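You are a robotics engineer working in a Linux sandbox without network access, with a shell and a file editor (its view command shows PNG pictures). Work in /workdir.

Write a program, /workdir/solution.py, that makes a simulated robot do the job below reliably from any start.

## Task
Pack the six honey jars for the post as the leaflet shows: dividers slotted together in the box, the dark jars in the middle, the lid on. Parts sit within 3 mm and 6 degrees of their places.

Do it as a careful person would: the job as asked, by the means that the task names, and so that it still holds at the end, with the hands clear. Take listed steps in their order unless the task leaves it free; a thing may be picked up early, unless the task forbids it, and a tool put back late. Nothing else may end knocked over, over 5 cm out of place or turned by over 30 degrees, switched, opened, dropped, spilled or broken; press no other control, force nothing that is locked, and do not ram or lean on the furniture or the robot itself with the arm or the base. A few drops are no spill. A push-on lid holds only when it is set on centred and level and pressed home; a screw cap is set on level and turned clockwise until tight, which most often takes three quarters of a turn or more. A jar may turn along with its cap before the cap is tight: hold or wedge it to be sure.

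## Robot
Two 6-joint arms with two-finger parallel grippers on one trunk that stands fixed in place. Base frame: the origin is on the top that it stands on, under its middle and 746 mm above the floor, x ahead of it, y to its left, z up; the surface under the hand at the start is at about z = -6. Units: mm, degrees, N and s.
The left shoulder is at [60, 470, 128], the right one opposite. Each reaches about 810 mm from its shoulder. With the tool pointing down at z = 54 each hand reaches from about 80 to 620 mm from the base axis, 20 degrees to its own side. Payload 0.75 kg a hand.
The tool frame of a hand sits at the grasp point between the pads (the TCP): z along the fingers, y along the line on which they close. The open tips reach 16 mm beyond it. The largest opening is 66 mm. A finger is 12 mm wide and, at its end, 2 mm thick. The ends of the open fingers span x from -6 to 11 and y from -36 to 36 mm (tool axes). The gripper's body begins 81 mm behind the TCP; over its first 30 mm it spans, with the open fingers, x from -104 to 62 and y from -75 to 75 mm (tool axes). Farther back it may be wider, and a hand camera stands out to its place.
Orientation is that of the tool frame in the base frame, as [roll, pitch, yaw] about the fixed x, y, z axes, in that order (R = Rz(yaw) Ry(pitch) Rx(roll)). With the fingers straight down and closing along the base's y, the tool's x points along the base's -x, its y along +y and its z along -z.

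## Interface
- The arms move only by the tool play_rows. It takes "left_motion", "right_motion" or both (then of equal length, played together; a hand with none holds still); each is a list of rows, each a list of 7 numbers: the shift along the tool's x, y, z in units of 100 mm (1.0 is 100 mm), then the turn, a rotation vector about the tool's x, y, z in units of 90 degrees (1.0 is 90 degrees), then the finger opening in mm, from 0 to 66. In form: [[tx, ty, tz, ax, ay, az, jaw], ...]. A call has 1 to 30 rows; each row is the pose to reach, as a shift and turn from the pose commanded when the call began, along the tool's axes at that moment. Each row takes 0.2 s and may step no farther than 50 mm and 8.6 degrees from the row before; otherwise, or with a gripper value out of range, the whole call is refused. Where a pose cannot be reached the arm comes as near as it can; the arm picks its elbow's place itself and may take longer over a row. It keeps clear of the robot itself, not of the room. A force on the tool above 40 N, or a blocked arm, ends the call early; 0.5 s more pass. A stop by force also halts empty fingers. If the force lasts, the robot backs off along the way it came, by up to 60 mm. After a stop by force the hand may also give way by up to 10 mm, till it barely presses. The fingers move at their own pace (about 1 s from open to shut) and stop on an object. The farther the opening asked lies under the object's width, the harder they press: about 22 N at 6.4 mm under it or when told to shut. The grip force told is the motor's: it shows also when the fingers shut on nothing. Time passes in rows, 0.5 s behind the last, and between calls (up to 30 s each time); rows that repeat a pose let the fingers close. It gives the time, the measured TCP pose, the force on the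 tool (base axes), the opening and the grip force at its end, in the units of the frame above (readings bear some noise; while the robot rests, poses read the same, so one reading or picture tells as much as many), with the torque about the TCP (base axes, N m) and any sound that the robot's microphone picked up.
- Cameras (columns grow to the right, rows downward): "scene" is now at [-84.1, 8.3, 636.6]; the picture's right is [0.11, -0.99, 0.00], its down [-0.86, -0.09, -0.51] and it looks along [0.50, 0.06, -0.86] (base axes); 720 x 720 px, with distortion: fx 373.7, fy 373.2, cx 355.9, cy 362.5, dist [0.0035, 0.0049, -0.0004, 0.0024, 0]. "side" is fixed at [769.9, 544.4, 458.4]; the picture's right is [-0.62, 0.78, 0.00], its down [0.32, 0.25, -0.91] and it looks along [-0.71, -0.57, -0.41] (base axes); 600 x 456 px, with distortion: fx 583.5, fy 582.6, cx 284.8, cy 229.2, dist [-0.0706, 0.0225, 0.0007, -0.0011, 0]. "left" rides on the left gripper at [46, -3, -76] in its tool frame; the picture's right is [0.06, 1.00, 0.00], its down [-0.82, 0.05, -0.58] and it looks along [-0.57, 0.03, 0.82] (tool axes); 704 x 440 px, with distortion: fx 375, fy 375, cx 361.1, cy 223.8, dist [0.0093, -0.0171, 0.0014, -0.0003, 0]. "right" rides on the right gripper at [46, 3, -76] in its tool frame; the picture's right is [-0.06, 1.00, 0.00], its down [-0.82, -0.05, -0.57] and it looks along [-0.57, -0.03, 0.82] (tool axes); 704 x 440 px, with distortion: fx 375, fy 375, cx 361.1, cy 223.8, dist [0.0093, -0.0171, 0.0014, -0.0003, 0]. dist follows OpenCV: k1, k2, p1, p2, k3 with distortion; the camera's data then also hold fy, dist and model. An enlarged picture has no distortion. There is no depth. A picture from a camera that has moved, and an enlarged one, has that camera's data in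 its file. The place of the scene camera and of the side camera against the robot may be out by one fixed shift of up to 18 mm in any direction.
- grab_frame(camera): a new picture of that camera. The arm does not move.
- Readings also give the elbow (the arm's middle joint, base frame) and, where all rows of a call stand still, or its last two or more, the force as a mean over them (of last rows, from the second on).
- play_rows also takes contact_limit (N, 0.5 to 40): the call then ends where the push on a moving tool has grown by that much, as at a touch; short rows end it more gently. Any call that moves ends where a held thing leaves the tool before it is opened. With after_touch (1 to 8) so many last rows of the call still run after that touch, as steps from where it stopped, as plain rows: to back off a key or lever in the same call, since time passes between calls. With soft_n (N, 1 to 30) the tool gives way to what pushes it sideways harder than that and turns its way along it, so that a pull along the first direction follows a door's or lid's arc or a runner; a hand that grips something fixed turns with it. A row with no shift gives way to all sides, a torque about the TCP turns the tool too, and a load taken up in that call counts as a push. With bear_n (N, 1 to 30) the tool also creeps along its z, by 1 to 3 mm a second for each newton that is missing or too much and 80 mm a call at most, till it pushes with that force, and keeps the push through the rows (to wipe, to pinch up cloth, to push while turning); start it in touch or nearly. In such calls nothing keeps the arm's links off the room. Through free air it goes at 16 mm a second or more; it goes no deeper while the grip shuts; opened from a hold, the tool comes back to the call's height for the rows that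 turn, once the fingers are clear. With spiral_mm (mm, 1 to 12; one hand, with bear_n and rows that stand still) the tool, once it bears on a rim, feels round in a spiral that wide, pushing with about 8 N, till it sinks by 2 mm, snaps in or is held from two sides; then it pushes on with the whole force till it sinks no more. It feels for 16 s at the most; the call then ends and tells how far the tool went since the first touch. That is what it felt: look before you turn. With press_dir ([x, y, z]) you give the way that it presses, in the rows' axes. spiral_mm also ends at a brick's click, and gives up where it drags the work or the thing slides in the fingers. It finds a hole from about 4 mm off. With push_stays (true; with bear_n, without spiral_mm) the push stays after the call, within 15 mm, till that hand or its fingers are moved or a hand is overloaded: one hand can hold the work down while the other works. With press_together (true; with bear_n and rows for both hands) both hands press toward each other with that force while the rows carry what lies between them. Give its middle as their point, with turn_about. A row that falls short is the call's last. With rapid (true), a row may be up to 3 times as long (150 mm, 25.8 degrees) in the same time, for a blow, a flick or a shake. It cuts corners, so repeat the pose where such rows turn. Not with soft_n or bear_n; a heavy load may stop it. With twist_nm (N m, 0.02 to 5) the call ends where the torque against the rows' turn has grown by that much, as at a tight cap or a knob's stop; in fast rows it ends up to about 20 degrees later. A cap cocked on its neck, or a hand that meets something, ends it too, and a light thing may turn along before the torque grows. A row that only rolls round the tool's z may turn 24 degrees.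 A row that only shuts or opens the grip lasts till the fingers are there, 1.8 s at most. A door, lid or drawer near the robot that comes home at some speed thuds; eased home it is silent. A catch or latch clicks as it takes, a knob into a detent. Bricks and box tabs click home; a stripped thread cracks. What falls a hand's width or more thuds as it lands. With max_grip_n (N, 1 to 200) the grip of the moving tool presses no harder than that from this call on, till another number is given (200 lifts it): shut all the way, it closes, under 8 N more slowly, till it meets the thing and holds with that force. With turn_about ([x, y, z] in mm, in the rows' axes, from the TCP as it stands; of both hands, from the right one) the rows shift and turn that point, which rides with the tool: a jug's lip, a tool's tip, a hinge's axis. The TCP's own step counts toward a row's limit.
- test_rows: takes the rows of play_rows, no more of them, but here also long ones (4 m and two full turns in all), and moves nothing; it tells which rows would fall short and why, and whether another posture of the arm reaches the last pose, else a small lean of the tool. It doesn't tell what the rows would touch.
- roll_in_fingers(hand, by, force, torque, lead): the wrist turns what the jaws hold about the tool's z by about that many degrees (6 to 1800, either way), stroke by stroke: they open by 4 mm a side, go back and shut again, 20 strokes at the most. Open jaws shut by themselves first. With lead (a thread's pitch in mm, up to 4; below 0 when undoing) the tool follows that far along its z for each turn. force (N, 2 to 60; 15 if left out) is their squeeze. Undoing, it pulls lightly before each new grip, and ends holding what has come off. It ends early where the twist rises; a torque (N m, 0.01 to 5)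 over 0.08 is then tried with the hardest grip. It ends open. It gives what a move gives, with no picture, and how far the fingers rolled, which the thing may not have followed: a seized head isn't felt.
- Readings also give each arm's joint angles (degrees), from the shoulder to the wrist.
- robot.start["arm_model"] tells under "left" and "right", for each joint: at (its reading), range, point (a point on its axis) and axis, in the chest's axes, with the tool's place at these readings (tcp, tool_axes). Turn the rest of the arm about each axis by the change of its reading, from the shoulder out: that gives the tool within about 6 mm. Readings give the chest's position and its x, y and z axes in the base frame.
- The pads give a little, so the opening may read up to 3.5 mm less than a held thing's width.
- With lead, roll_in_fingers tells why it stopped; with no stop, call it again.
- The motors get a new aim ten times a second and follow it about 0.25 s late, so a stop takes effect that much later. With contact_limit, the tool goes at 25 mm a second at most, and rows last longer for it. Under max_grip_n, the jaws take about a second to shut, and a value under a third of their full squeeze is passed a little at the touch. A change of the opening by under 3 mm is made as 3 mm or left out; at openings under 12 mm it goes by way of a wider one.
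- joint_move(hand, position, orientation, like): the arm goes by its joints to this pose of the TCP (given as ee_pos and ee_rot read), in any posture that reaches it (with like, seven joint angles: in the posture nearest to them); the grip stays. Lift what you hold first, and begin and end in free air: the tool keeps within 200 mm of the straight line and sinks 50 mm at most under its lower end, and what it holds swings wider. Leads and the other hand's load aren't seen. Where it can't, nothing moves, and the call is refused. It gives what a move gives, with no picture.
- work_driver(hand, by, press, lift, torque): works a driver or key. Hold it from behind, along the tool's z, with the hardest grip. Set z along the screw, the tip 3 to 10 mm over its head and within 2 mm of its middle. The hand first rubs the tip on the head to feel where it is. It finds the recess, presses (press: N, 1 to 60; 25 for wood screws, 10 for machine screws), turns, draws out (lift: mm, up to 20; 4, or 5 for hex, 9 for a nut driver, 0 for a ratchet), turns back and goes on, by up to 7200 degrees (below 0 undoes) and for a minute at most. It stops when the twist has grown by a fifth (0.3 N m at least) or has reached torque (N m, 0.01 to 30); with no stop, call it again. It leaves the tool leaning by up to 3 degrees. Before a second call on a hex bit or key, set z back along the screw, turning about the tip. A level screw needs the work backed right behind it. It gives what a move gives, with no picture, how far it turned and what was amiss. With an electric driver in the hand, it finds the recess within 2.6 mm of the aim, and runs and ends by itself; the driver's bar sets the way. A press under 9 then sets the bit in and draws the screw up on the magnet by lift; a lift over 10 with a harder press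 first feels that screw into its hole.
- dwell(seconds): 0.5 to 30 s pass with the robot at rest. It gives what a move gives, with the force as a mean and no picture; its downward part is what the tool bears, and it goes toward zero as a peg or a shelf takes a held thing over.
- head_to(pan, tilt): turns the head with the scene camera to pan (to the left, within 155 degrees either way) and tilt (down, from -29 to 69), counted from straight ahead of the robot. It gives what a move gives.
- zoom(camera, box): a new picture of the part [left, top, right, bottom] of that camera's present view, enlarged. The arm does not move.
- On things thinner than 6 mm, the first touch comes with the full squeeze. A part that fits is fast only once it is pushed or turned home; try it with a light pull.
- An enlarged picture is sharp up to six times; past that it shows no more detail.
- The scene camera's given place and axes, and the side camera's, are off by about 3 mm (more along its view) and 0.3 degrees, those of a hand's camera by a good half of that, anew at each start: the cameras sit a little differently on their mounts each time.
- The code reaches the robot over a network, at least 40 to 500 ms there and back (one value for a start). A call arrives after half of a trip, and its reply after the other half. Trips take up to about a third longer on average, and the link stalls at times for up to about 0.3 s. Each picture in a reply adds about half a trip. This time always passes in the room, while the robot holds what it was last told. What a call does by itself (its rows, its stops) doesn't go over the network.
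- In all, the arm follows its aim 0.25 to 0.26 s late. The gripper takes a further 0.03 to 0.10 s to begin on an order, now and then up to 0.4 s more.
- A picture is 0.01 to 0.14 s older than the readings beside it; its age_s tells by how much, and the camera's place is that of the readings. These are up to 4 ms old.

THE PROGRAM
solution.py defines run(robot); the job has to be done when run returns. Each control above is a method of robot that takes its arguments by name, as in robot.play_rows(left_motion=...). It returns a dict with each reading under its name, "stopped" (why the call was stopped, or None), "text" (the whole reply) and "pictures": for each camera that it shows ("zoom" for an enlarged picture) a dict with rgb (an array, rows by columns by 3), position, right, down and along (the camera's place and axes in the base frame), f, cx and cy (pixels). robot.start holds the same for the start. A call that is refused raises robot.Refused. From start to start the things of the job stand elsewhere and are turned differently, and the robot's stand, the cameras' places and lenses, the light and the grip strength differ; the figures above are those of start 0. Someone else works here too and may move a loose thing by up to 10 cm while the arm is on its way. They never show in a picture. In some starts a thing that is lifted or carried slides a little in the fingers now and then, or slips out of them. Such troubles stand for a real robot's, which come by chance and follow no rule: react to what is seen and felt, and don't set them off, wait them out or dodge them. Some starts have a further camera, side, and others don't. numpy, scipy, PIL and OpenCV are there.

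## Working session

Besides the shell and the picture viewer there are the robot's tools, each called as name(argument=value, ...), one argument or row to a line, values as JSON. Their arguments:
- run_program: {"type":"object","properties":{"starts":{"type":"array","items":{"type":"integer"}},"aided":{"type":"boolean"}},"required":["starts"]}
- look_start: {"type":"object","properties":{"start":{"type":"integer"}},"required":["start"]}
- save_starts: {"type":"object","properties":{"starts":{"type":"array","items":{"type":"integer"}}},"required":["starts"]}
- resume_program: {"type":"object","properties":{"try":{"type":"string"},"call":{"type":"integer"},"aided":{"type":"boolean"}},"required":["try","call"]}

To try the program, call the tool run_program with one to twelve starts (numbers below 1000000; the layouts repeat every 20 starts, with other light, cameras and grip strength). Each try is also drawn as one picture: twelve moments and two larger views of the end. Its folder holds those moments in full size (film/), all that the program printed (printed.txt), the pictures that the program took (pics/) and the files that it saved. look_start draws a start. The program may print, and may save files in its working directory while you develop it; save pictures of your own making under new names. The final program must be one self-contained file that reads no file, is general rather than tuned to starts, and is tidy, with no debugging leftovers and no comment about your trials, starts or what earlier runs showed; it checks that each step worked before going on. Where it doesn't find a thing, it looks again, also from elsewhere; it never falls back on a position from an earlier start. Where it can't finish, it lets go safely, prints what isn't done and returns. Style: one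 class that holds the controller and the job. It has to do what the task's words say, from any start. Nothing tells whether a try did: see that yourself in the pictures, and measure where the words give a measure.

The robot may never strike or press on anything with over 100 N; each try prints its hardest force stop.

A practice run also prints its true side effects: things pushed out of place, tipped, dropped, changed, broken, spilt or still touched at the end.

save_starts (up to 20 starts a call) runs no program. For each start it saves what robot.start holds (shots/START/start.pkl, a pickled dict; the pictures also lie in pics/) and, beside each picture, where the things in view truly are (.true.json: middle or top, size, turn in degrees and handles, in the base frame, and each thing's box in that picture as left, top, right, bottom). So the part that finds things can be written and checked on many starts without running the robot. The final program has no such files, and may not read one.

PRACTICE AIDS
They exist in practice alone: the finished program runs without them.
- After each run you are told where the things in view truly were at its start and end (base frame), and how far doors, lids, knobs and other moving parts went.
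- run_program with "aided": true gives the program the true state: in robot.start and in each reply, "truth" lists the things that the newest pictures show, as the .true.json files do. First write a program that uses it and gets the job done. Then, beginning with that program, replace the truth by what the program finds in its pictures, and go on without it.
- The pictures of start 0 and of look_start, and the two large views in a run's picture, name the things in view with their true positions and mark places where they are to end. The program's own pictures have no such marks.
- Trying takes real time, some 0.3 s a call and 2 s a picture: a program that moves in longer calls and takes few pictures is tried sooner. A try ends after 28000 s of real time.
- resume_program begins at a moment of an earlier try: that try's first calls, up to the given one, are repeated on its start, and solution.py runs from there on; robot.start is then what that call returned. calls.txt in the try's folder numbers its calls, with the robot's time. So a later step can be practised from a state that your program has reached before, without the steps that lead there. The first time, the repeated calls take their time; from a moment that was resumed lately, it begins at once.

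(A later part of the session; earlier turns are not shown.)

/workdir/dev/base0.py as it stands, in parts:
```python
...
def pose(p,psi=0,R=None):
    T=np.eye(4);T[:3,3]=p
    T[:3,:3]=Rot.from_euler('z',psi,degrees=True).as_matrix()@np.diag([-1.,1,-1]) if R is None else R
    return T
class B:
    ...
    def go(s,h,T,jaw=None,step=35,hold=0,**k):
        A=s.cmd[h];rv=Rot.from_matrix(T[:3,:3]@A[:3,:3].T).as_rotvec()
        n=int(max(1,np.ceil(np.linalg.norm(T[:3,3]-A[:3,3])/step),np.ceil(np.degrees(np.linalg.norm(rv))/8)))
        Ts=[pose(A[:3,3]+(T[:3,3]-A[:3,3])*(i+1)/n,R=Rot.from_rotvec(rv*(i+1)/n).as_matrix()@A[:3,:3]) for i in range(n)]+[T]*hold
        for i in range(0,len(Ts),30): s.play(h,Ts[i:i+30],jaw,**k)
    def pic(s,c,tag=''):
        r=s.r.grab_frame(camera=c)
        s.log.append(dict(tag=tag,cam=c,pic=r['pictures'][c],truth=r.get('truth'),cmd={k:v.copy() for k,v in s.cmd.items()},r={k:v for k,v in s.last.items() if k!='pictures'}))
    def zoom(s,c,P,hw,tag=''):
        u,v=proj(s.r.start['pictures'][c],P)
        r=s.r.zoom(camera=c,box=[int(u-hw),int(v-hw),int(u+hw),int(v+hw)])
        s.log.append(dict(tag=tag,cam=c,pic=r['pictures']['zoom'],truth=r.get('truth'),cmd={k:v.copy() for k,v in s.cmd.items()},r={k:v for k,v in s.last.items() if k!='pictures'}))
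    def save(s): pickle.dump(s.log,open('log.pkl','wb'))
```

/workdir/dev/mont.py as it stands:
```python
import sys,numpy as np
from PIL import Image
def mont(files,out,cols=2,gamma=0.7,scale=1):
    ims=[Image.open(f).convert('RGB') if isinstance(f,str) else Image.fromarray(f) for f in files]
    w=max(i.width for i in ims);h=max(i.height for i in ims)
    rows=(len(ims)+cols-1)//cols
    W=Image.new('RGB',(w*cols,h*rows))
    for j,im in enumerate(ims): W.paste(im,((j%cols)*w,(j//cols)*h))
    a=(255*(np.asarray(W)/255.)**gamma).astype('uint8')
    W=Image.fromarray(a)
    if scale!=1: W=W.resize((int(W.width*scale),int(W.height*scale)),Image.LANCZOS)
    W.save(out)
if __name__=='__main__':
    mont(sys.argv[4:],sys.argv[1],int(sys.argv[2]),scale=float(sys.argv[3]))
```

run_program(
  starts=[0],
  aided=true,
)

```text
start 0: the program ran to its end; ended at 73 s after 120 calls; force stops 0; side effects: none; picture: runs/003_start0/film.png
truly, at the start (base frame, mm): honey gift box middle [169.0, 65.0, 14.0], turned 94.0 degrees; long card divider middle [264.0, 277.0, 20.0], turned -91.0 degrees; short card divider middle [164.0, 278.0, 20.0], turned -91.0 degrees; short card divider middle [214.0, 278.0, 20.0], turned -91.0 degrees; green box lid middle [352.0, 276.0, 40.0], turned -91.0 degrees; light honey jar middle [237.0, -133.0, 35.0], turned 89.0 degrees; light honey jar middle [154.0, -214.0, 35.0], turned 89.0 degrees; light honey jar middle [319.0, -134.0, 35.0], turned 89.0 degrees; light honey jar middle [236.0, -215.0, 35.0], turned 89.0 degrees; dark honey jar middle [155.0, -132.0, 35.0], turned 89.0 degrees; dark honey jar middle [304.0, -247.0, 35.0], turned 46.0 degrees; jar board middle [236.0, -174.0, -2.0], turned -91.0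 degrees; honey pack leaflet middle [518.0, 30.0, 127.0], turned -93.0 degrees; divider board middle [269.0, 277.0, 4.0], turned -91.0 degrees; small orange t-shirt middle [464.0, -401.0, 28.0], its own corners (two of the hem, then the upper outer ends) [[454.0, -444.0, -5.0], [437.0, -393.0, -4.0], [461.0, -285.0, -5.0], [519.0, -444.0, -5.0]], the middle of its top edge [466.0, -371.0, 50.0], 18% lying open
truly, at the end (base frame, mm): honey gift box middle [169.0, 65.0, 14.0], turned 94.0 degrees; long card divider middle [264.0, 277.0, 20.0], turned -91.0 degrees; short card divider middle [164.0, 278.0, 20.0], turned -91.0 degrees; short card divider middle [214.0, 278.0, 20.0], turned -91.0 degrees; green box lid middle [352.0, 276.0, 40.0], turned -91.0 degrees; light honey jar middle [237.0, -133.0, 35.0], turned 89.0 degrees; light honey jar middle [154.0, -214.0, 35.0], turned 89.0 degrees; light honey jar middle [319.0, -134.0, 35.0], turned 89.0 degrees; light honey jar middle [236.0, -215.0, 35.0], turned 89.0 degrees; dark honey jar middle [155.0, -132.0, 35.0], turned 89.0 degrees; dark honey jar middle [304.0, -247.0, 35.0], turned 46.0 degrees; divider board middle [269.0, 277.0, 4.0], turned -91.0 degrees; jar board middle [236.0, -174.0, -2.0], turned -91.0 degrees; small orange t-shirt middle [464.0, -401.0, 28.0], its own corners (two of the hem, then the upper outer ends) [[454.0, -444.0, -5.0], [437.0, -393.0, -4.0], [461.0, -285.0, -5.0], [519.0, -444.0, -5.0]], the middle of its top edge [466.0, -371.0, 50.0], 18% lying open; honey pack leaflet middle [518.0, 30.0, 127.0], turned -93.0 degrees
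, 0.0, 96.2, -0.6, 67.0, -10.8] 
s2 l t 59.6 cmd [169.  65.  84.] err [ 0.9  0.3 -2.1] [ 0.23 -0.48 -0.  ] F [-1.2, 0.6, -1.8] w 3.1 q [75.0, 16.7, 0.0, 96.2, -0.6, 67.2, -10.8] 
s2 l t 60.4 cmd [169.  65.  85.] err [ 0.9  1.  -3.4] [ 0.43 -0.37 -0.  ] F [-1.0, 3.6, -2.8] w 3.1 q [75.0, 16.7, 0.0, 96.2, -0.6, 67.4, -10.8] 
s2 l t 61.2 cmd [169.  65.  86.] err [ 0.8  1.3 -4.4] [ 0.53 -0.36 -0.  ] F [-0.5, 1.2, -2.2] w 3.1 q [75.0, 16.7, 0.0, 96.2, -0.6, 67.5, -10.8] 
s2 l t 62.0 cmd [169.  65.  85.] err [ 0.8  1.4 -3.4] [ 0.53 -0.36 -0.  ] F [-0.8, 2.5, -1.8] w 3.1 q [75.0, 16.7, 0.0, 96.2, -0.6, 67.6, -10.8] 
s2 l t 62.9 cmd [169.  65.  84.] err [ 0.8  1.4 -2.4] [ 0.53 -0.36 -0.  ] F [0.1, 0.6, -0.4] w 3.1 q [75.0, 16.7, 0.0, 96.2, -0.6, 67.6, -10.8] 
s2 l t 63.7 cmd [169.  65.  83.] err [ 0.9  1.  -1.4] [ 0.43 -0.37 -0.  ] F [0.4, -1.0, 0.6] w 3.1 q [75.0, 16.7, 0.0, 96.2, -0.6, 67.4, -10.8] 
s2 l t 64.5 cmd [169.  65.  82.] err [ 1.   0.6 -0.4] [ 0.23 -0.48 -0.  ] F [-0.8, 1.6, 0.0] w 3.1 q [75.0, 16.7, 0.0, 96.2, -0.6, 67.3, -10.8] 
s2 l t 65.3 cmd [169.  65.  81.] err [1.1 0.2 0.8] [ 0.13 -0.49 -0.  ] F [-0.1, 2.2, 1.2] w 3.1 q [75.0, 16.7, 0.0, 96.2, -0.6, 67.2, -10.8] 
s2 l t 66.1 cmd [169.  65.  80.] err [ 1.1 -0.5  1.9] [-0.06 -0.51  0.  ] F [0.0, -0.7, 2.0] w 3.1 q [75.0, 16.7, 0.0, 96.2, -0.6, 67.0, -10.8] 
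s2 l t 66.9 cmd [169.  65.  79.] err [ 1.2 -1.2  3. ] [-0.26 -0.62  0.  ] F [-0.1, -2.9, 2.6] w 3.1 q [75.0, 16.7, 0.0, 96.2, -0.6, 66.8, -10.8] 
s2 l t 67.7 cmd [169.  65.  78.] err [ 1.3 -1.5  4. ] [-0.36 -0.63  0.  ] F [0.1, -2.6, 3.2] w 3.1 q [75.0, 16.7, 0.0, 96.2, -0.6, 66.7, -10.8] 
s2 l t 68.6 cmd [169.  65.  77.] err [ 1.4 -1.   3.6] [-0.36 -0.63 -0.1 ] F [1.3, -3.4, 3.2] w 3.1 q [75.0, 16.7, 0.0, 96.4, -0.6, 66.4, -10.8] 
s2 l t 69.4 cmd [169.  65.  76.] err [ 1.3 -1.   3.8] [-0.36 -0.63 -0.1 ] F [0.8, -3.3, 4.0] w 3.1 q [75.0, 16.7, 0.0, 96.6, -0.6, 66.2, -10.8] 
s2 l t 70.2 cmd [169.  65.  77.] err [ 1.3 -1.   2.8] [-0.36 -0.63 -0.1 ] F [-0.6, -2.0, 2.0] w 3.1 q [75.0, 16.7, 0.0, 96.6, -0.6, 66.2, -10.8] 
s2 l t 71.0 cmd [169.  65.  78.] err [ 1.2 -0.9  1.8] [-0.36 -0.63 -0.1 ] F [0.9, -0.8, 0.4] w 3.1 q [75.0, 16.7, 0.0, 96.6, -0.6, 66.3, -10.8] 
s2 l t 71.8 cmd [169.  65.  79.] err [ 1.2 -0.3  0.9] [-0.26 -0.62  0.  ] F [-0.2, 0.6, -0.3] w 3.1 q [75.0, 16.7, 0.0, 96.6, -0.6, 66.4, -10.8] 
s2 l t 72.6 cmd [169.  65.  80.] err [1.1 0.4 0.1] [-0.06 -0.51  0.  ] F [-0.1, 2.4, -0.6] w 3.1 q [75.0, 16.7, 0.0, 96.6, -0.6, 66.6, -10.8]
```

```bash
cd /workdir; head -62 runs/003_start0/printed.txt | cut -c1-330 | sed 's/  */ /g'; ls runs/003_start0 runs/003_start0/pics | grep -v json| head -30 | tr '\n' ' '
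python3 -c "
import pickle,sys
sys.path.insert(0,'dev')
from mont import mont
L=[l for l in pickle.load(open('runs/003_start0/log.pkl','rb')) if 'pic' in l]
mont([l['pic']['rgb'] for l in L if l['cam']!='scene'][:6],'pics/m1.png',2)
mont([l['pic']['rgb'] for l in L if l['cam']=='scene'][:6],'pics/m2.png',3,scale=.8)
"
```

```text
{'stopped': None, 'text': 'every row is in reach', 'every row is in reach': '', 'truth': [{'name': 'honey gift box', 'centre': [169.0, 65.0, 14.0], 'size': [167.0, 115.0, 40.0], 'yaw': 94.0, 'tilt': 0, 'foot_top_z': [-6.0, 34.0]}, {'name': 'long card divider', 'centre': [264.0, 277.0, 20.0], 'size': [159.0, 3.0, 36.0], 'yaw': -9
left hand would fall short: row 1 (row 1: the arm is stretched; short by 347.0 mm and 0.0 degrees; no clear posture reaches the last pose from here)
 r t 3.2 cmd [ 236. -215. 170.] err [ 2.3 1.6 -2.3] [-0.7 0.3 -0.6] F [5.7, 7.2, 1.9] w 65.9 q [55.3, -7.0, 0.0, 109.6, -0.2, 78.2, -34.1] 
 r t 4.4 cmd [ 236. -215. 110.] err [1. 0.2 7.2] [ 0.8 -0.7 -0.3] F [1.2, 0.6, 4.0] w 65.9 q [55.3, -5.5, 0.0, 118.2, -0.2, 66.4, -34.3] 
 r t 6.6 cmd [ 236. -380. 200.] err [-0.1 3.2 -5.2] [-0. 0.4 0.2] F [2.0, 1.8, -3.1] w 65.9 q [27.8, -30.1, 0.0, 124.4, 0.1, 86.0, -62.5] 
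 l t 9.6 cmd [264. 277. 200.] err [ 1. -1.2 -0.7] [0.1 0.3 0.4] F [6.2, -5.2, 3.6] w 19.9 q [43.4, -14.0, 0.0, 110.6, 0.1, 83.7, -46.3] 
 l t 10.6 cmd [264. 277. 130.] err [1.5 0.5 6.4] [-0.9 -0.7 0.21] F [-0.9, -1.0, 3.5] w 19.9 q [43.0, -12.4, 0.0, 121.4, 0.1, 69.8, -46.9] 
 l t 11.8 cmd [264. 277. 85.] err [ 2.3 -0.6 5.8] [-0.9 -0.7 0.11] F [1.2, -0.4, 3.8] w 19.9 q [43.1, -8.4, 0.0, 126.8, 0.2, 60.4, -46.9] 
 l t 13.2 cmd [264. 277. 130.] err [-1. 1.8 -5.2] [0.3 0.6 0.1] F [0.5, -0.6, -5.1] w 19.9 q [43.2, -10.9, 0.0, 122.3, 0.1, 69.2, -46.8] 
 l t 15.3 cmd [169. 65. 130.] err [-1.1 1.5 0.9] [-0.05 -0.71 -0.1 ] F [-2.3, 10.5, -2.4] w 3.1 q [75.3, 13.3, 0.0, 91.3, -0.7, 75.3, -10.6] 
 l t 16.4 cmd [169. 65. 80.] err [-0.7 -2. 7.2] [-0.75 -0.75 -0.1 ] F [-0.5, -1.6, 3.9] w 3.1 q [75.3, 16.1, 0.0, 96.1, -0.6, 67.0, -10.6] 
s0 l t 17.6 cmd [170. 65. 80.] err [-0.7 -1.1 5.1] [-0.56 -0.64 0. ] F [-1.3, -0.1, 3.3] w 3.1 q [75.2, 16.2, 0.0, 96.3, -0.6, 66.8, -10.6] 
s0 l t 18.6 cmd [171. 65. 80.] err [-1.2 -1. 5.1] [-0.56 -0.64 0. ] F [-0.6, 0.0, 3.3] w 3.1 q [75.1, 16.2, 0.0, 96.3, -0.6, 66.8, -10.7] 
s0 l t 19.6 cmd [172. 65. 80.] err [-0.2 -0.4 5.1] [-0.56 -0.64 0. ] F [-1.1, 1.6, 2.3] w 3.1 q [74.8, 16.2, 0.0, 96.3, -0.6, 66.8, -11.0] 
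s0 l t 20.6 cmd [173. 65. 80.] err [-0.2 -0.1 4.4] [-0.46 -0.63 0. ] F [-0.9, 3.3, 0.6] w 3.1 q [74.7, 16.3, 0.0, 96.3, -0.6, 66.8, -11.1] 
s0 l t 21.6 cmd [174. 65. 80.] err [-0.6 0.1 2.9] [-0.26 -0.62 0. ] F [-3.0, 6.5, 0.3] w 3.1 q [74.6, 16.5, 0.0, 96.3, -0.6, 66.8, -11.2] 
s0 l t 22.6 cmd [175. 65. 80.] err [-0.4 0.5 3.3] [-0.26 -0.62 0. ] F [-1.9, 6.4, -1.3] w 3.1 q [74.4, 16.5, 0.0, 96.3, -0.6, 66.8, -11.4] 
s0 l t 23.5 cmd [174. 65. 80.] err [0.7 0.5 3.3] [-0.26 -0.62 0. ] F [-1.9, 5.1, -0.6] w 3.1 q [74.4, 16.5, 0.0, 96.3, -0.6, 66.8, -11.4] 
s0 l t 24.5 cmd [173. 65. 80.] err [1.7 0.5 3.3] [-0.26 -0.62 0. ] F [-1.1, 5.8, -0.5] w 3.1 q [74.4, 16.5, 0.0, 96.3, -0.6, 66.8, -11.4] 
s0 l t 25.5 cmd [172. 65. 80.] err [2.8 0.5 3.3] [-0.26 -0.62 0. ] F [0.1, 0.9, 2.4] w 3.1 q [74.4, 16.5, 0.0, 96.3, -0.6, 66.8, -11.4] 
s0 l t 26.5 cmd [171. 65. 80.] err [2.9 0.3 3. ] [-0.26 -0.62 0. ] F [1.9, 0.4, 1.7] w 3.1 q [74.5, 16.5, 0.0, 96.3, -0.6, 66.8, -11.3] 
s0 l t 27.5 cmd [170. 65. 80.] err [3.1 0.1 3. ] [-0.26 -0.62 0. ] F [0.9, -0.4, 1.9] w 3.1 q [74.6, 16.5, 0.0, 96.3, -0.6, 66.8, -11.2] 
s0 l t 28.5 cmd [169. 65. 80.] err [2.9 0.2 2.8] [-0.26 -0.62 0. ] F [0.9, -0.7, 1.8] w 3.1 q [74.8, 16.5, 0.0, 96.3, -0.6, 66.8, -11.1] 
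s0 l t 29.5 cmd [168. 65. 80.] err [ 2.5 -0.1 2.8] [-0.26 -0.62 0. ] F [1.5, -4.0, 2.5] w 3.1 q [75.0, 16.5, 0.0, 96.3, -0.6, 66.8, -10.9] 
s0 l t 30.5 cmd [167. 65. 80.] err [3.2 0.1 2.5] [-0.16 -0.61 0. ] F [1.4, -4.9, 2.2] w 3.1 q [75.0, 16.5, 0.0, 96.4, -0.6, 66.8, -10.9] 
s0 l t 31.4 cmd [166. 65. 80.] err [2.5 0. 2.1] [-0.17 -0.51 -0.1 ] F [1.2, -5.4, 3.2] w 3.1 q [75.2, 16.5, 0.0, 96.5, -0.6, 66.8, -10.6] 
s0 l t 32.4 cmd [165. 65. 80.] err [2.6 0.6 1.3] [ 0.03 -0.5 -0.1 ] F [1.6, -4.7, 3.1] w 3.1 q [75.4, 16.5, 0.0, 96.6, -0.6, 66.8, -10.5] 
s0 l t 33.4 cmd [166. 65. 80.] err [1.5 0.6 1.3] [ 0.03 -0.5 -0.1 ] F [0.2, -1.2, 0.0] w 3.1 q [75.4, 16.5, 0.0, 96.6, -0.6, 66.8, -10.5] 
s0 l t 34.4 cmd [167. 65. 80.] err [0.5 0.6 1.3] [ 0.03 -0.5 -0.1 ] F [-1.5, 1.7, -0.5] w 3.1 q [75.4, 16.5, 0.0, 96.6, -0.6, 66.8, -10.5] 
s0 l t 35.4 cmd [168. 65. 80.] err [0.2 0.5 1.4] [ 0.03 -0.5 -0. ] F [-1.7, 3.4, -0.7] w 3.1 q [75.3, 16.5, 0.0, 96.6, -0.6, 66.8, -10.6] 
s0 l t 36.4 cmd [169. 65. 80.] err [0.9 1.2 1.5] [ 0.03 -0.5 -0. ] F [-1.4, 4.0, -0.1] w 3.1 q [75.0, 16.5, 0.0, 96.6, -0.6, 66.8, -10.8] 
s1 l t 37.4 cmd [169. 66. 80.] err [1.1 0.3 1.5] [ 0.03 -0.5 -0. ] F [-1.0, 2.3, 0.2] w 3.1 q [75.0, 16.5, 0.0, 96.6, -0.6, 66.8, -10.8] 
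s1 l t 38.4 cmd [169. 67. 80.] err [ 1.1 -0.7 1.5] [ 0.03 -0.5 -0. ] F [-0.1, -1.6, 0.5] w 3.1 q [75.0, 16.5, 0.0, 96.6, -0.6, 66.8, -10.8] 
s1 l t 39.4 cmd [169. 68. 80.] err [ 1.1 -1.5 1.3] [ 0.03 -0.5 -0. ] F [0.9, -5.2, 1.6] w 3.1 q [75.0, 16.5, 0.0, 96.7, -0.6, 66.8, -10.8] 
s1 l t 40.4 cmd [169. 69. 80.] err [ 1.3 -2.1 0.9] [ 0.13 -0.49 -0. ] F [0.6, -5.9, 2.0] w 3.1 q [75.0, 16.5, 0.0, 96.7, -0.6, 66.8, -10.9] 
s1 l t 41.4 cmd [169. 70. 80.] err [ 0.9 -1.8 -1. ] [ 0.33 -0.48 -0. ] F [1.9, -7.2, 2.0] w 3.1 q [74.9, 16.5, 0.0, 97.1, -0.6, 66.6, -10.9] 
s1 l t 42.4 cmd [169. 71. 80.] err [ 0.8 -0.9 -2.8] [ 0.53 -0.36 -0. ] F [1.7, -8.1, 1.2] w 3.1 q [74.9, 16.5, 0.0, 97.5, -0.6, 66.5, -10.9] 
s1 l t 43.4 cmd [169. 70. 80.] err [ 0.8 0. -2.8] [ 0.53 -0.36 -0. ] F [0.3, -4.2, 0.2] w 3.1 q [74.9, 16.5, 0.0, 97.5, -0.6, 66.5, -10.9] 
s1 l t 44.3 cmd [169. 69. 80.] err [ 0.8 1. -2.8] [ 0.53 -0.36 -0. ] F [0.6, 0.5, -0.5] w 3.1 q [74.9, 16.5, 0.0, 97.5, -0.6, 66.5, -10.9] 
s1 l t 45.3 cmd [169. 68. 80.] err [ 0.8 2. -2.8] [ 0.53 -0.36 -0. ] F [-0.2, 1.5, -1.1] w 3.1 q [74.9, 16.5, 0.0, 97.5, -0.6, 66.5, -10.9] 
s1 l t 46.3 cmd [169. 67. 80.] err [ 0.8 3. -2.8] [ 0.53 -0.36 -0. ] F [-1.1, 4.7, -2.2] w 3.1 q [74.9, 16.5, 0.0, 97.5, -0.6, 66.5, -10.9] 
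s1 l t 47.3 cmd [169. 66. 80.] err [ 1. 3.1 -2. ] [ 0.43 -0.37 -0. ] F [-1.8, 6.7, -2.1] w 3.1 q [74.9, 16.5, 0.0, 97.3, -0.6, 66.5, -10.9] 
s1 l t 48.3 cmd [169. 65. 80.] err [ 1.2 2.7 -0.6] [ 0.13 -0.49 -0. ] F [-2.6, 7.3, -2.5] w 3.1 q [74.9, 16.5, 0.0, 97.0, -0.6, 66.6, -10.9] 
s1 l t 49.2 cmd [169. 64. 80.] err [1.8 2.3 1.3] [-0.06 -0.51 0. ] F [-1.6, 8.2, -1.1] w 3.1 q [74.9, 16.5, 0.0, 96.6, -0.6, 66.8, -10.9] 
s1 l t 50.2 cmd [169. 63. 80.] err [1.5 2.4 1.9] [-0.16 -0.51 0. ] F [-1.9, 9.6, -1.8] w 3.1 q [75.0, 16.5, 0.0, 96.5, -0.6, 66.8, -10.9] 
s1 l t 51.2 cmd [169. 62. 80.] err [1.5 2.4 2.3] [-0.26 -0.62 0. ] F [-1.9, 9.3, -1.7] w 3.1 q [75.0, 16.6, 0.0, 96.3, -0.6, 66.8, -10.9] 
s1 l t 52.2 cmd [169. 61. 80.] err [1.6 2.2 2.9] [-0.26 -0.62 0. ] F [-2.3, 10.0, -1.6] w 3.1 q [75.0, 16.7, 0.0, 96.0, -0.6, 66.9, -10.8] 
s1 l t 53.2 cmd [169. 62. 80.] err [1.5 1.1 2.9] [-0.26 -0.62 0. ] F [-1.0, 4.7, -0.2] w 3.1 q [75.0, 16.7, 0.0, 96.0, -0.6, 66.9, -10.8] 
s1 l t 54.2 cmd [169. 63. 80.] err [1.5 0.1 2.9] [-0.26 -0.62 0. ] F [-1.1, 4.6, 0.0] w 3.1 q [75.0, 16.7, 0.0, 96.0, -0.6, 66.9, -10.8] 
s1 l t 55.1 cmd [169. 64. 80.] err [ 1.5 -0.9 2.9] [-0.26 -0.62 0. ] F [-0.1, -3.1, 3.4] w 3.1 q [75.0, 16.7, 0.0, 96.0, -0.6, 66.9, -10.8] 
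s1 l t 56.1 cmd [169. 65. 80.] err [ 1.4 -1.1 2.2] [-0.16 -0.61 0. ] F [1.1, -5.0, 2.9] w 3.1 q [75.0, 16.7, 0.0, 96.1, -0.6, 66.9, -10.8] 
s2 l t 57.1 cmd [169. 65. 81.] err [ 1.3 -0.7 0.8] [-0.06 -0.51 0. ] F [0.8, -5.0, 0.7] w 3.1 q [75.0, 16.7, 0.0, 96.2, -0.6, 66.9, -10.8] 
s2 l t 57.9 cmd [169. 65. 82.] err [ 1.3 -0.7 -0.2] [-0.06 -0.51 0. ] F [1.3, -3.8, 0.6] w 3.1 q [75.0, 16.7, 0.0, 96.2, -0.6, 66.9, -10.8] 
s2 l t 58.7 cmd [169. 65. 83.] err [ 1.1 -0.4 -1.2] [ 0.03 -0.5 -0. ] F [0.4, -2.1, -0.8] w 3.1 q [75.0, 16.7, 0.0, 96.2, -0.6, 67.0, -10.8] 
s2 l t 59.6 cmd [169. 65. 84.] err [ 0.9 0.3 -2.1] [ 0.23 -0.48 -0. ] F [-1.2, 0.6, -1.8] w 3.1 q [75.0, 16.7, 0.0, 96.2, -0.6, 67.2, -10.8] 
s2 l t 60.4 cmd [169. 65. 85.] err [ 0.9 1. -3.4] [ 0.43 -0.37 -0. ] F [-1.0, 3.6, -2.8] w 3.1 q [75.0, 16.7, 0.0, 96.2, -0.6, 67.4, -10.8] 
s2 l t 61.2 cmd [169. 65. 86.] err [ 0.8 1.3 -4.4] [ 0.53 -0.36 -0. ] F [-0.5, 1.2, -2.2] w 3.1 q [75.0, 16.7, 0.0, 96.2, -0.6, 67.5, -10.8] 
s2 l t 62.0 cmd [169. 65. 85.] err [ 0.8 1.4 -3.4] [ 0.53 -0.36 -0. ] F [-0.8, 2.5, -1.8] w 3.1 q [75.0, 16.7, 0.0, 96.2, -0.6, 67.6, -10.8] 
s2 l t 62.9 cmd [169. 65. 84.] err [ 0.8 1.4 -2.4] [ 0.53 -0.36 -0. ] F [0.1, 0.6, -0.4] w 3.1 q [75.0, 16.7, 0.0, 96.2, -0.6, 67.6, -10.8] 
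s2 l t 63.7 cmd [169. 65. 83.] err [ 0.9 1. -1.4] [ 0.43 -0.37 -0. ] F [0.4, -1.0, 0.6] w 3.1 q [75.0, 16.7, 0.0, 96.2, -0.6, 67.4, -10.8] 
s2 l t 64.5 cmd [169. 65. 82.] err [ 1. 0.6 -0.4] [ 0.23 -0.48 -0. ] F [-0.8, 1.6, 0.0] w 3.1 q [75.0, 16.7, 0.0, 96.2, -0.6, 67.3, -10.8] 
s2 l t 65.3 cmd [169. 65. 81.] err [1.1 0.2 0.8] [ 0.13 -0.49 -0. ] F [-0.1, 2.2, 1.2] w 3.1 q [75.0, 16.7, 0.0, 96.2, -0.6, 67.2, -10.8] 
runs/003_start0: calls.txt film film.png log.pkl pics printed.txt solution.py  runs/003_start0/pics: 000_left.png 000_right.png 000_scene.png 000_side.png 004_right.png 006_right.png 007_zoom.png 012_left.png 015_left.png 016_zoom.png 019_left.png 021_left.png 022_zoom.png 025_left.png 027_left.png 029_left.png 031_left.png 033_left.png 035_left.png 038_left.png 
```

View /workdir/pics/m1.png

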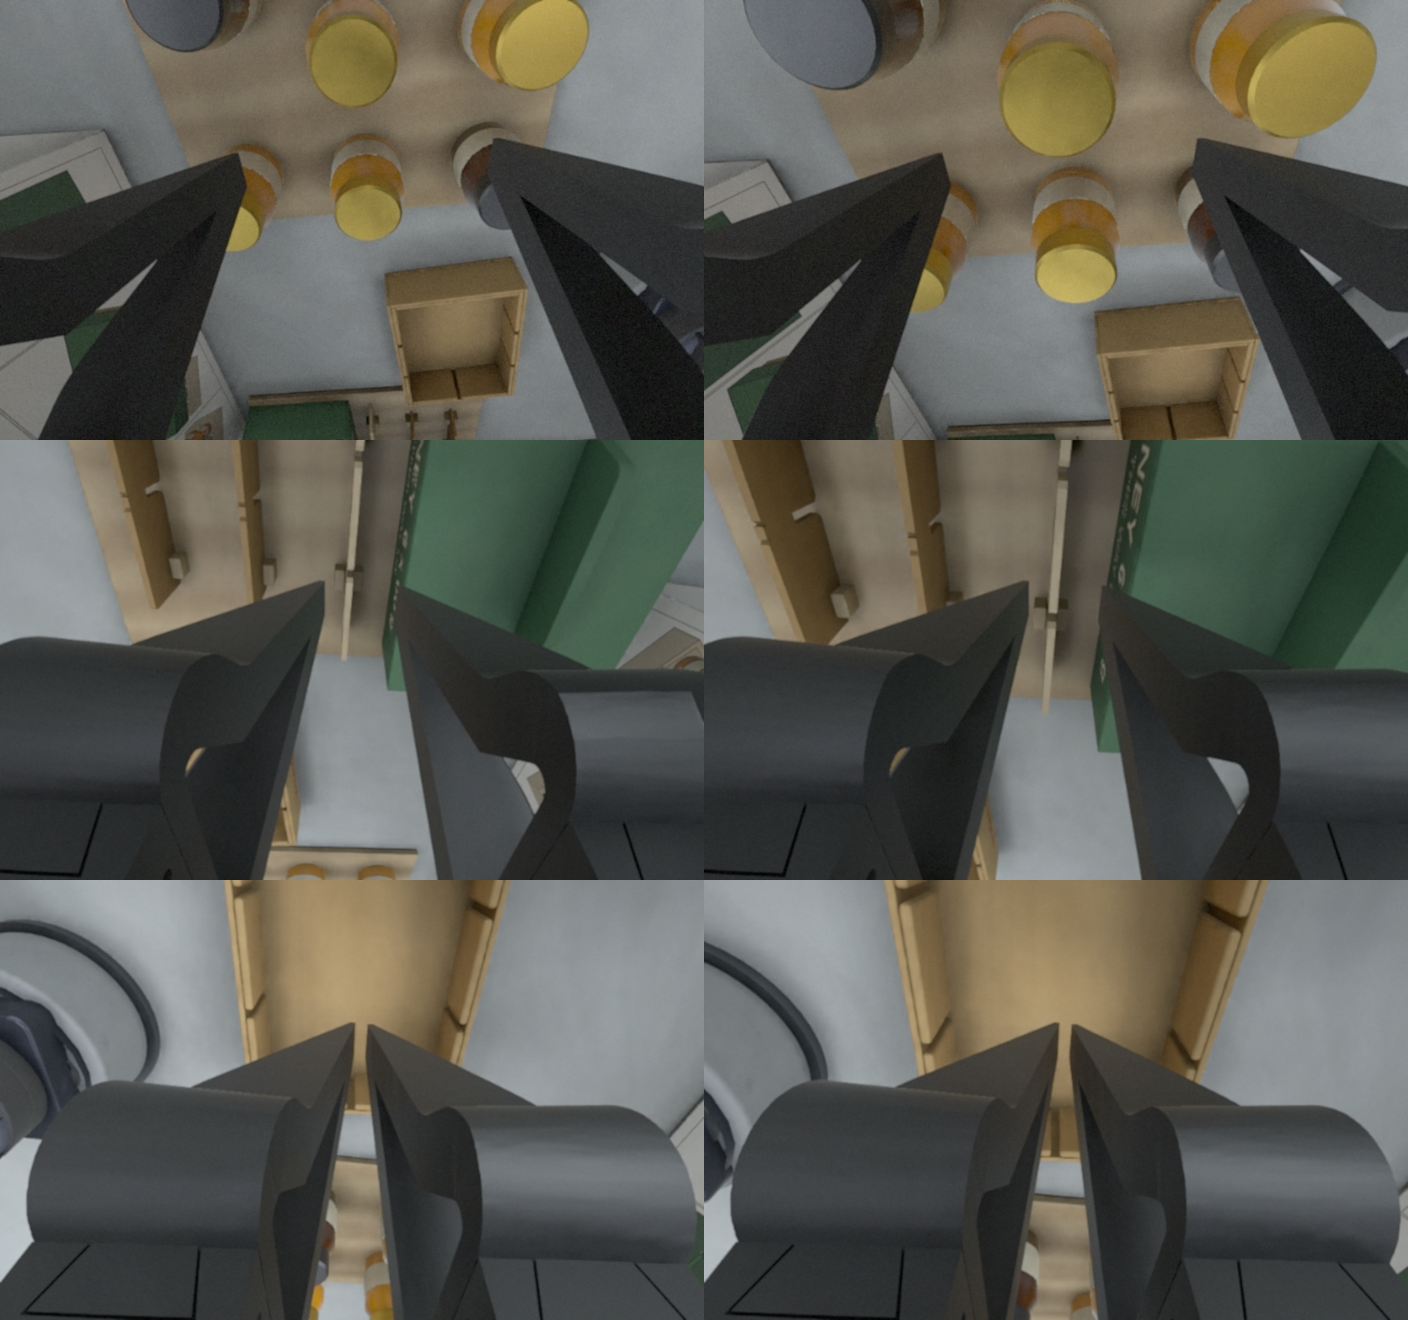

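View /workdir/pics/m2.png

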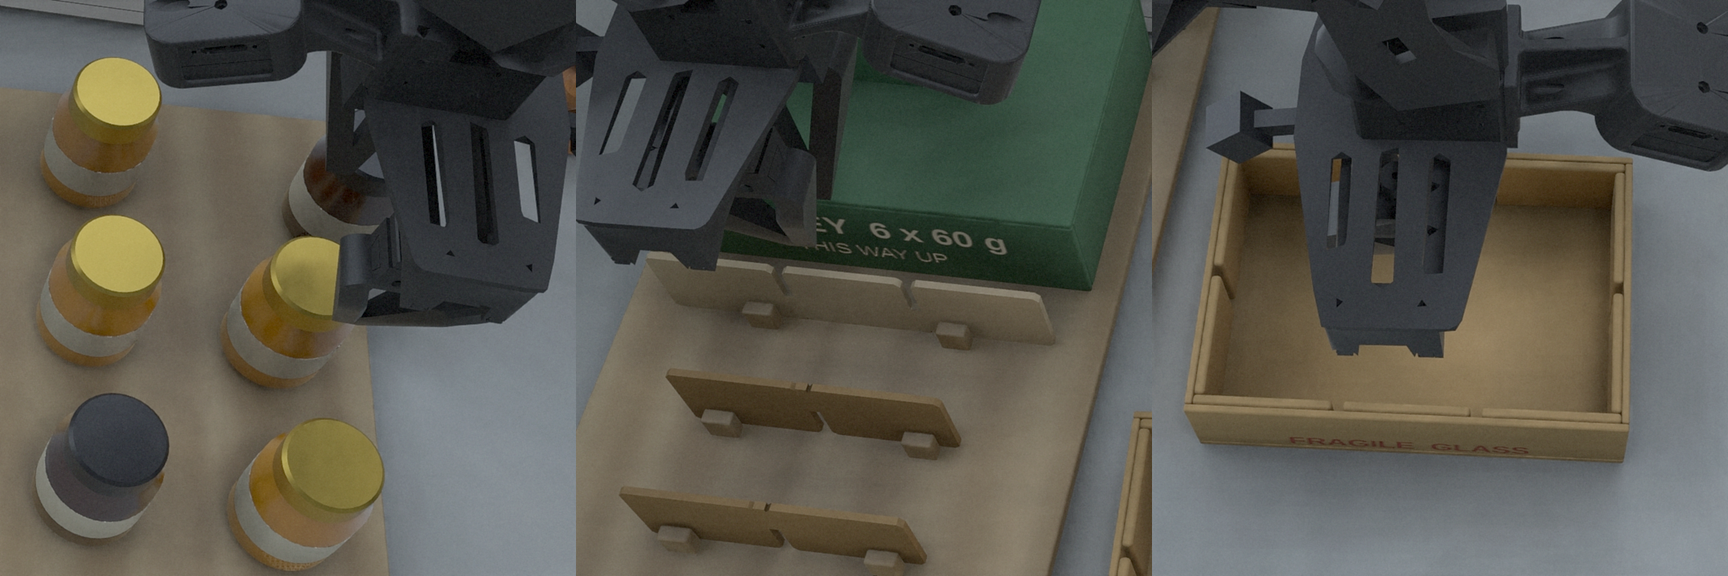

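```bash
cd /workdir
cat > dev/util.py <<'EOF'
import json,numpy as np,cv2,pickle
from PIL import Image
def loadpic(f):
    p=json.load(open(f.replace('.png','.json')))
    p={k:(np.array(v) if isinstance(v,list) else v) for k,v in p.items()}
    p['rgb']=np.asarray(Image.open(f).convert('RGB'))
    return p
EOF
python3 -c "
import sys;sys.path.insert(0,'dev')
from util import *
from mont import mont
P='runs/002_start0/pics/'
def c(f,x,y,w=160,k=4): return cv2.resize(loadpic(P+f)['rgb'][y:y+w,x:x+w],None,fx=k,fy=k,interpolation=cv2.INTER_CUBIC)
mont([c('007_zoom.png',480,140),c('007_zoom.png',150,430),c('008_zoom.png',240,270),c('008_zoom.png',110,130),c('012_zoom.png',350,110),c('008_zoom.png',420,160,220,640/220)],'pics/m1.png',3,0.5,.8)
"
```

```text
(no output)
```

View /workdir/pics/m1.png

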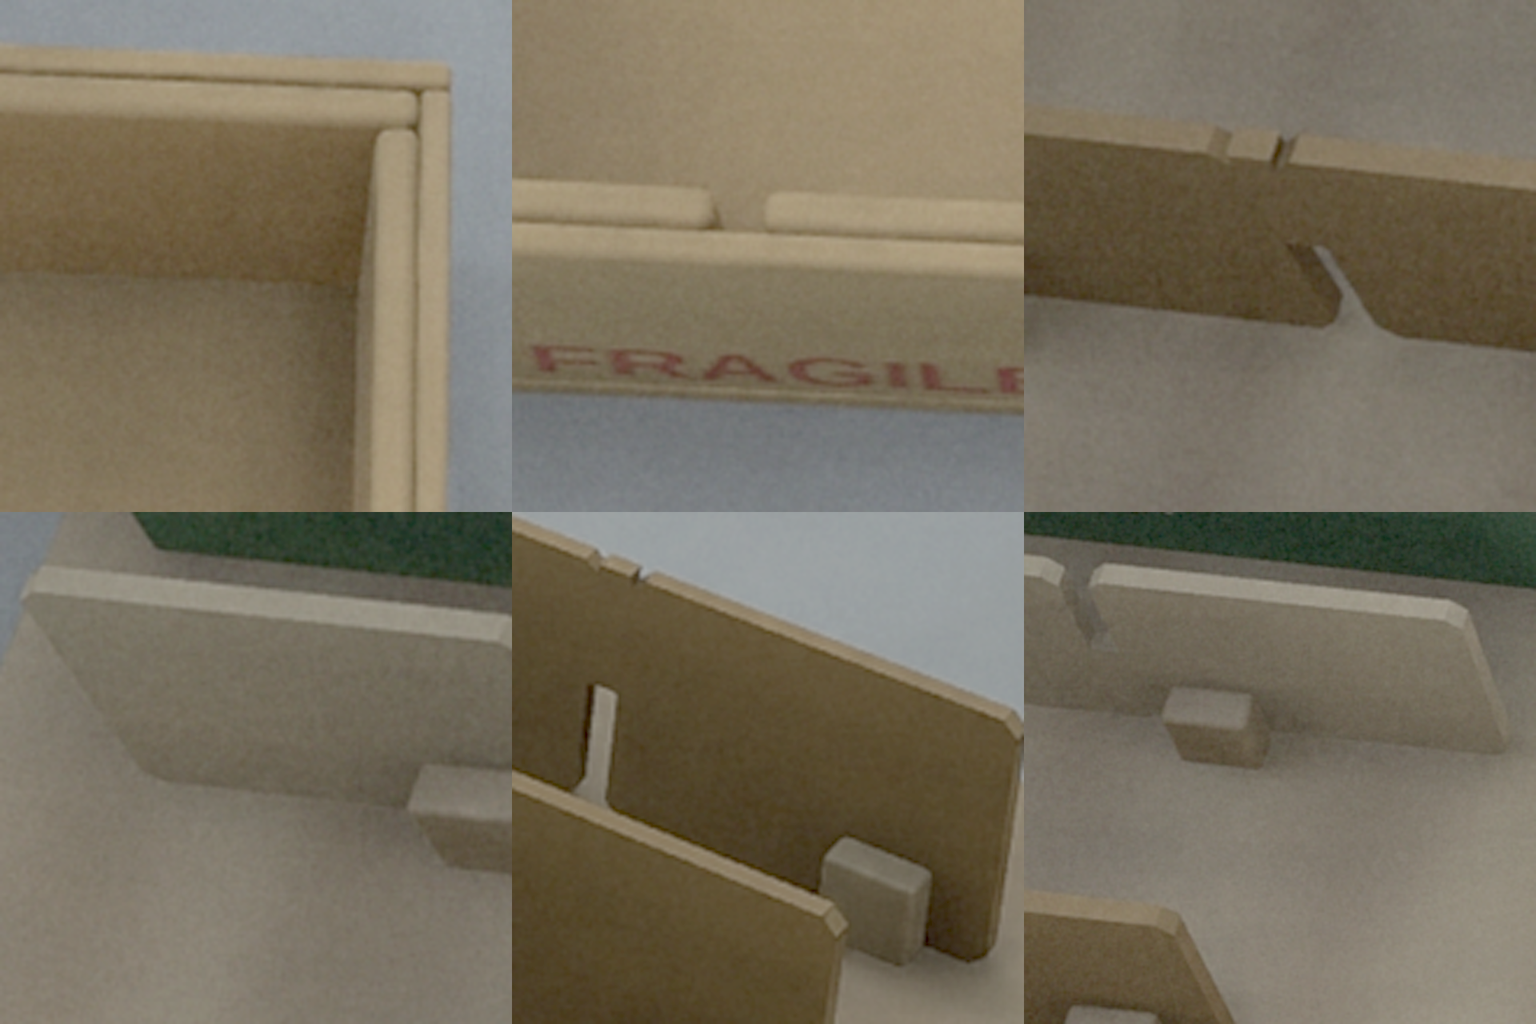

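```bash
cd /workdir; cat dev/base0.py - > solution.py <<'EOF'
def run(robot):
    b=B(robot)
    T={t['name']:t for t in robot.start['truth']}
    bx=np.array(T['honey gift box']['centre']);ld=np.array(T['long card divider']['centre']);jb=np.array(T['jar board']['centre'])
    b.go('right',pose([270,-420,220],0));b.go('left',pose([270,440,220],0))
    b.pic('scene','all');b.zoom('scene',bx,60,'box');b.zoom('scene',ld,85,'rack');b.zoom('scene',jb+[0,0,30],80,'jars')
    rng=np.random.default_rng(0)
    for h,s,c in(('left',1,ld),('right',-1,jb)):
        for k in range(14):
            cc=c if k<5 else bx
            psi=-s*rng.uniform(0,130) if k%2 else -s*90
            d=np.array([np.cos(np.radians(psi)),np.sin(np.radians(psi))])
            xy=cc[:2]-d*rng.uniform(10,50)+rng.normal(0,10,2);xy[0]=max(xy[0],150)
            P=pose([*xy,rng.uniform(130,200)],psi)
            P[:3,:3]=Rot.from_rotvec(rng.normal(0,5,3),degrees=True).as_matrix()@P[:3,:3]
            b.go(h,P);b.pic(h,'cal')
        b.go(h,pose([270,s*430,220],0))
    b.save()
    print('\n'*400+' '*1500)
EOF
```

```text
(no output)
```

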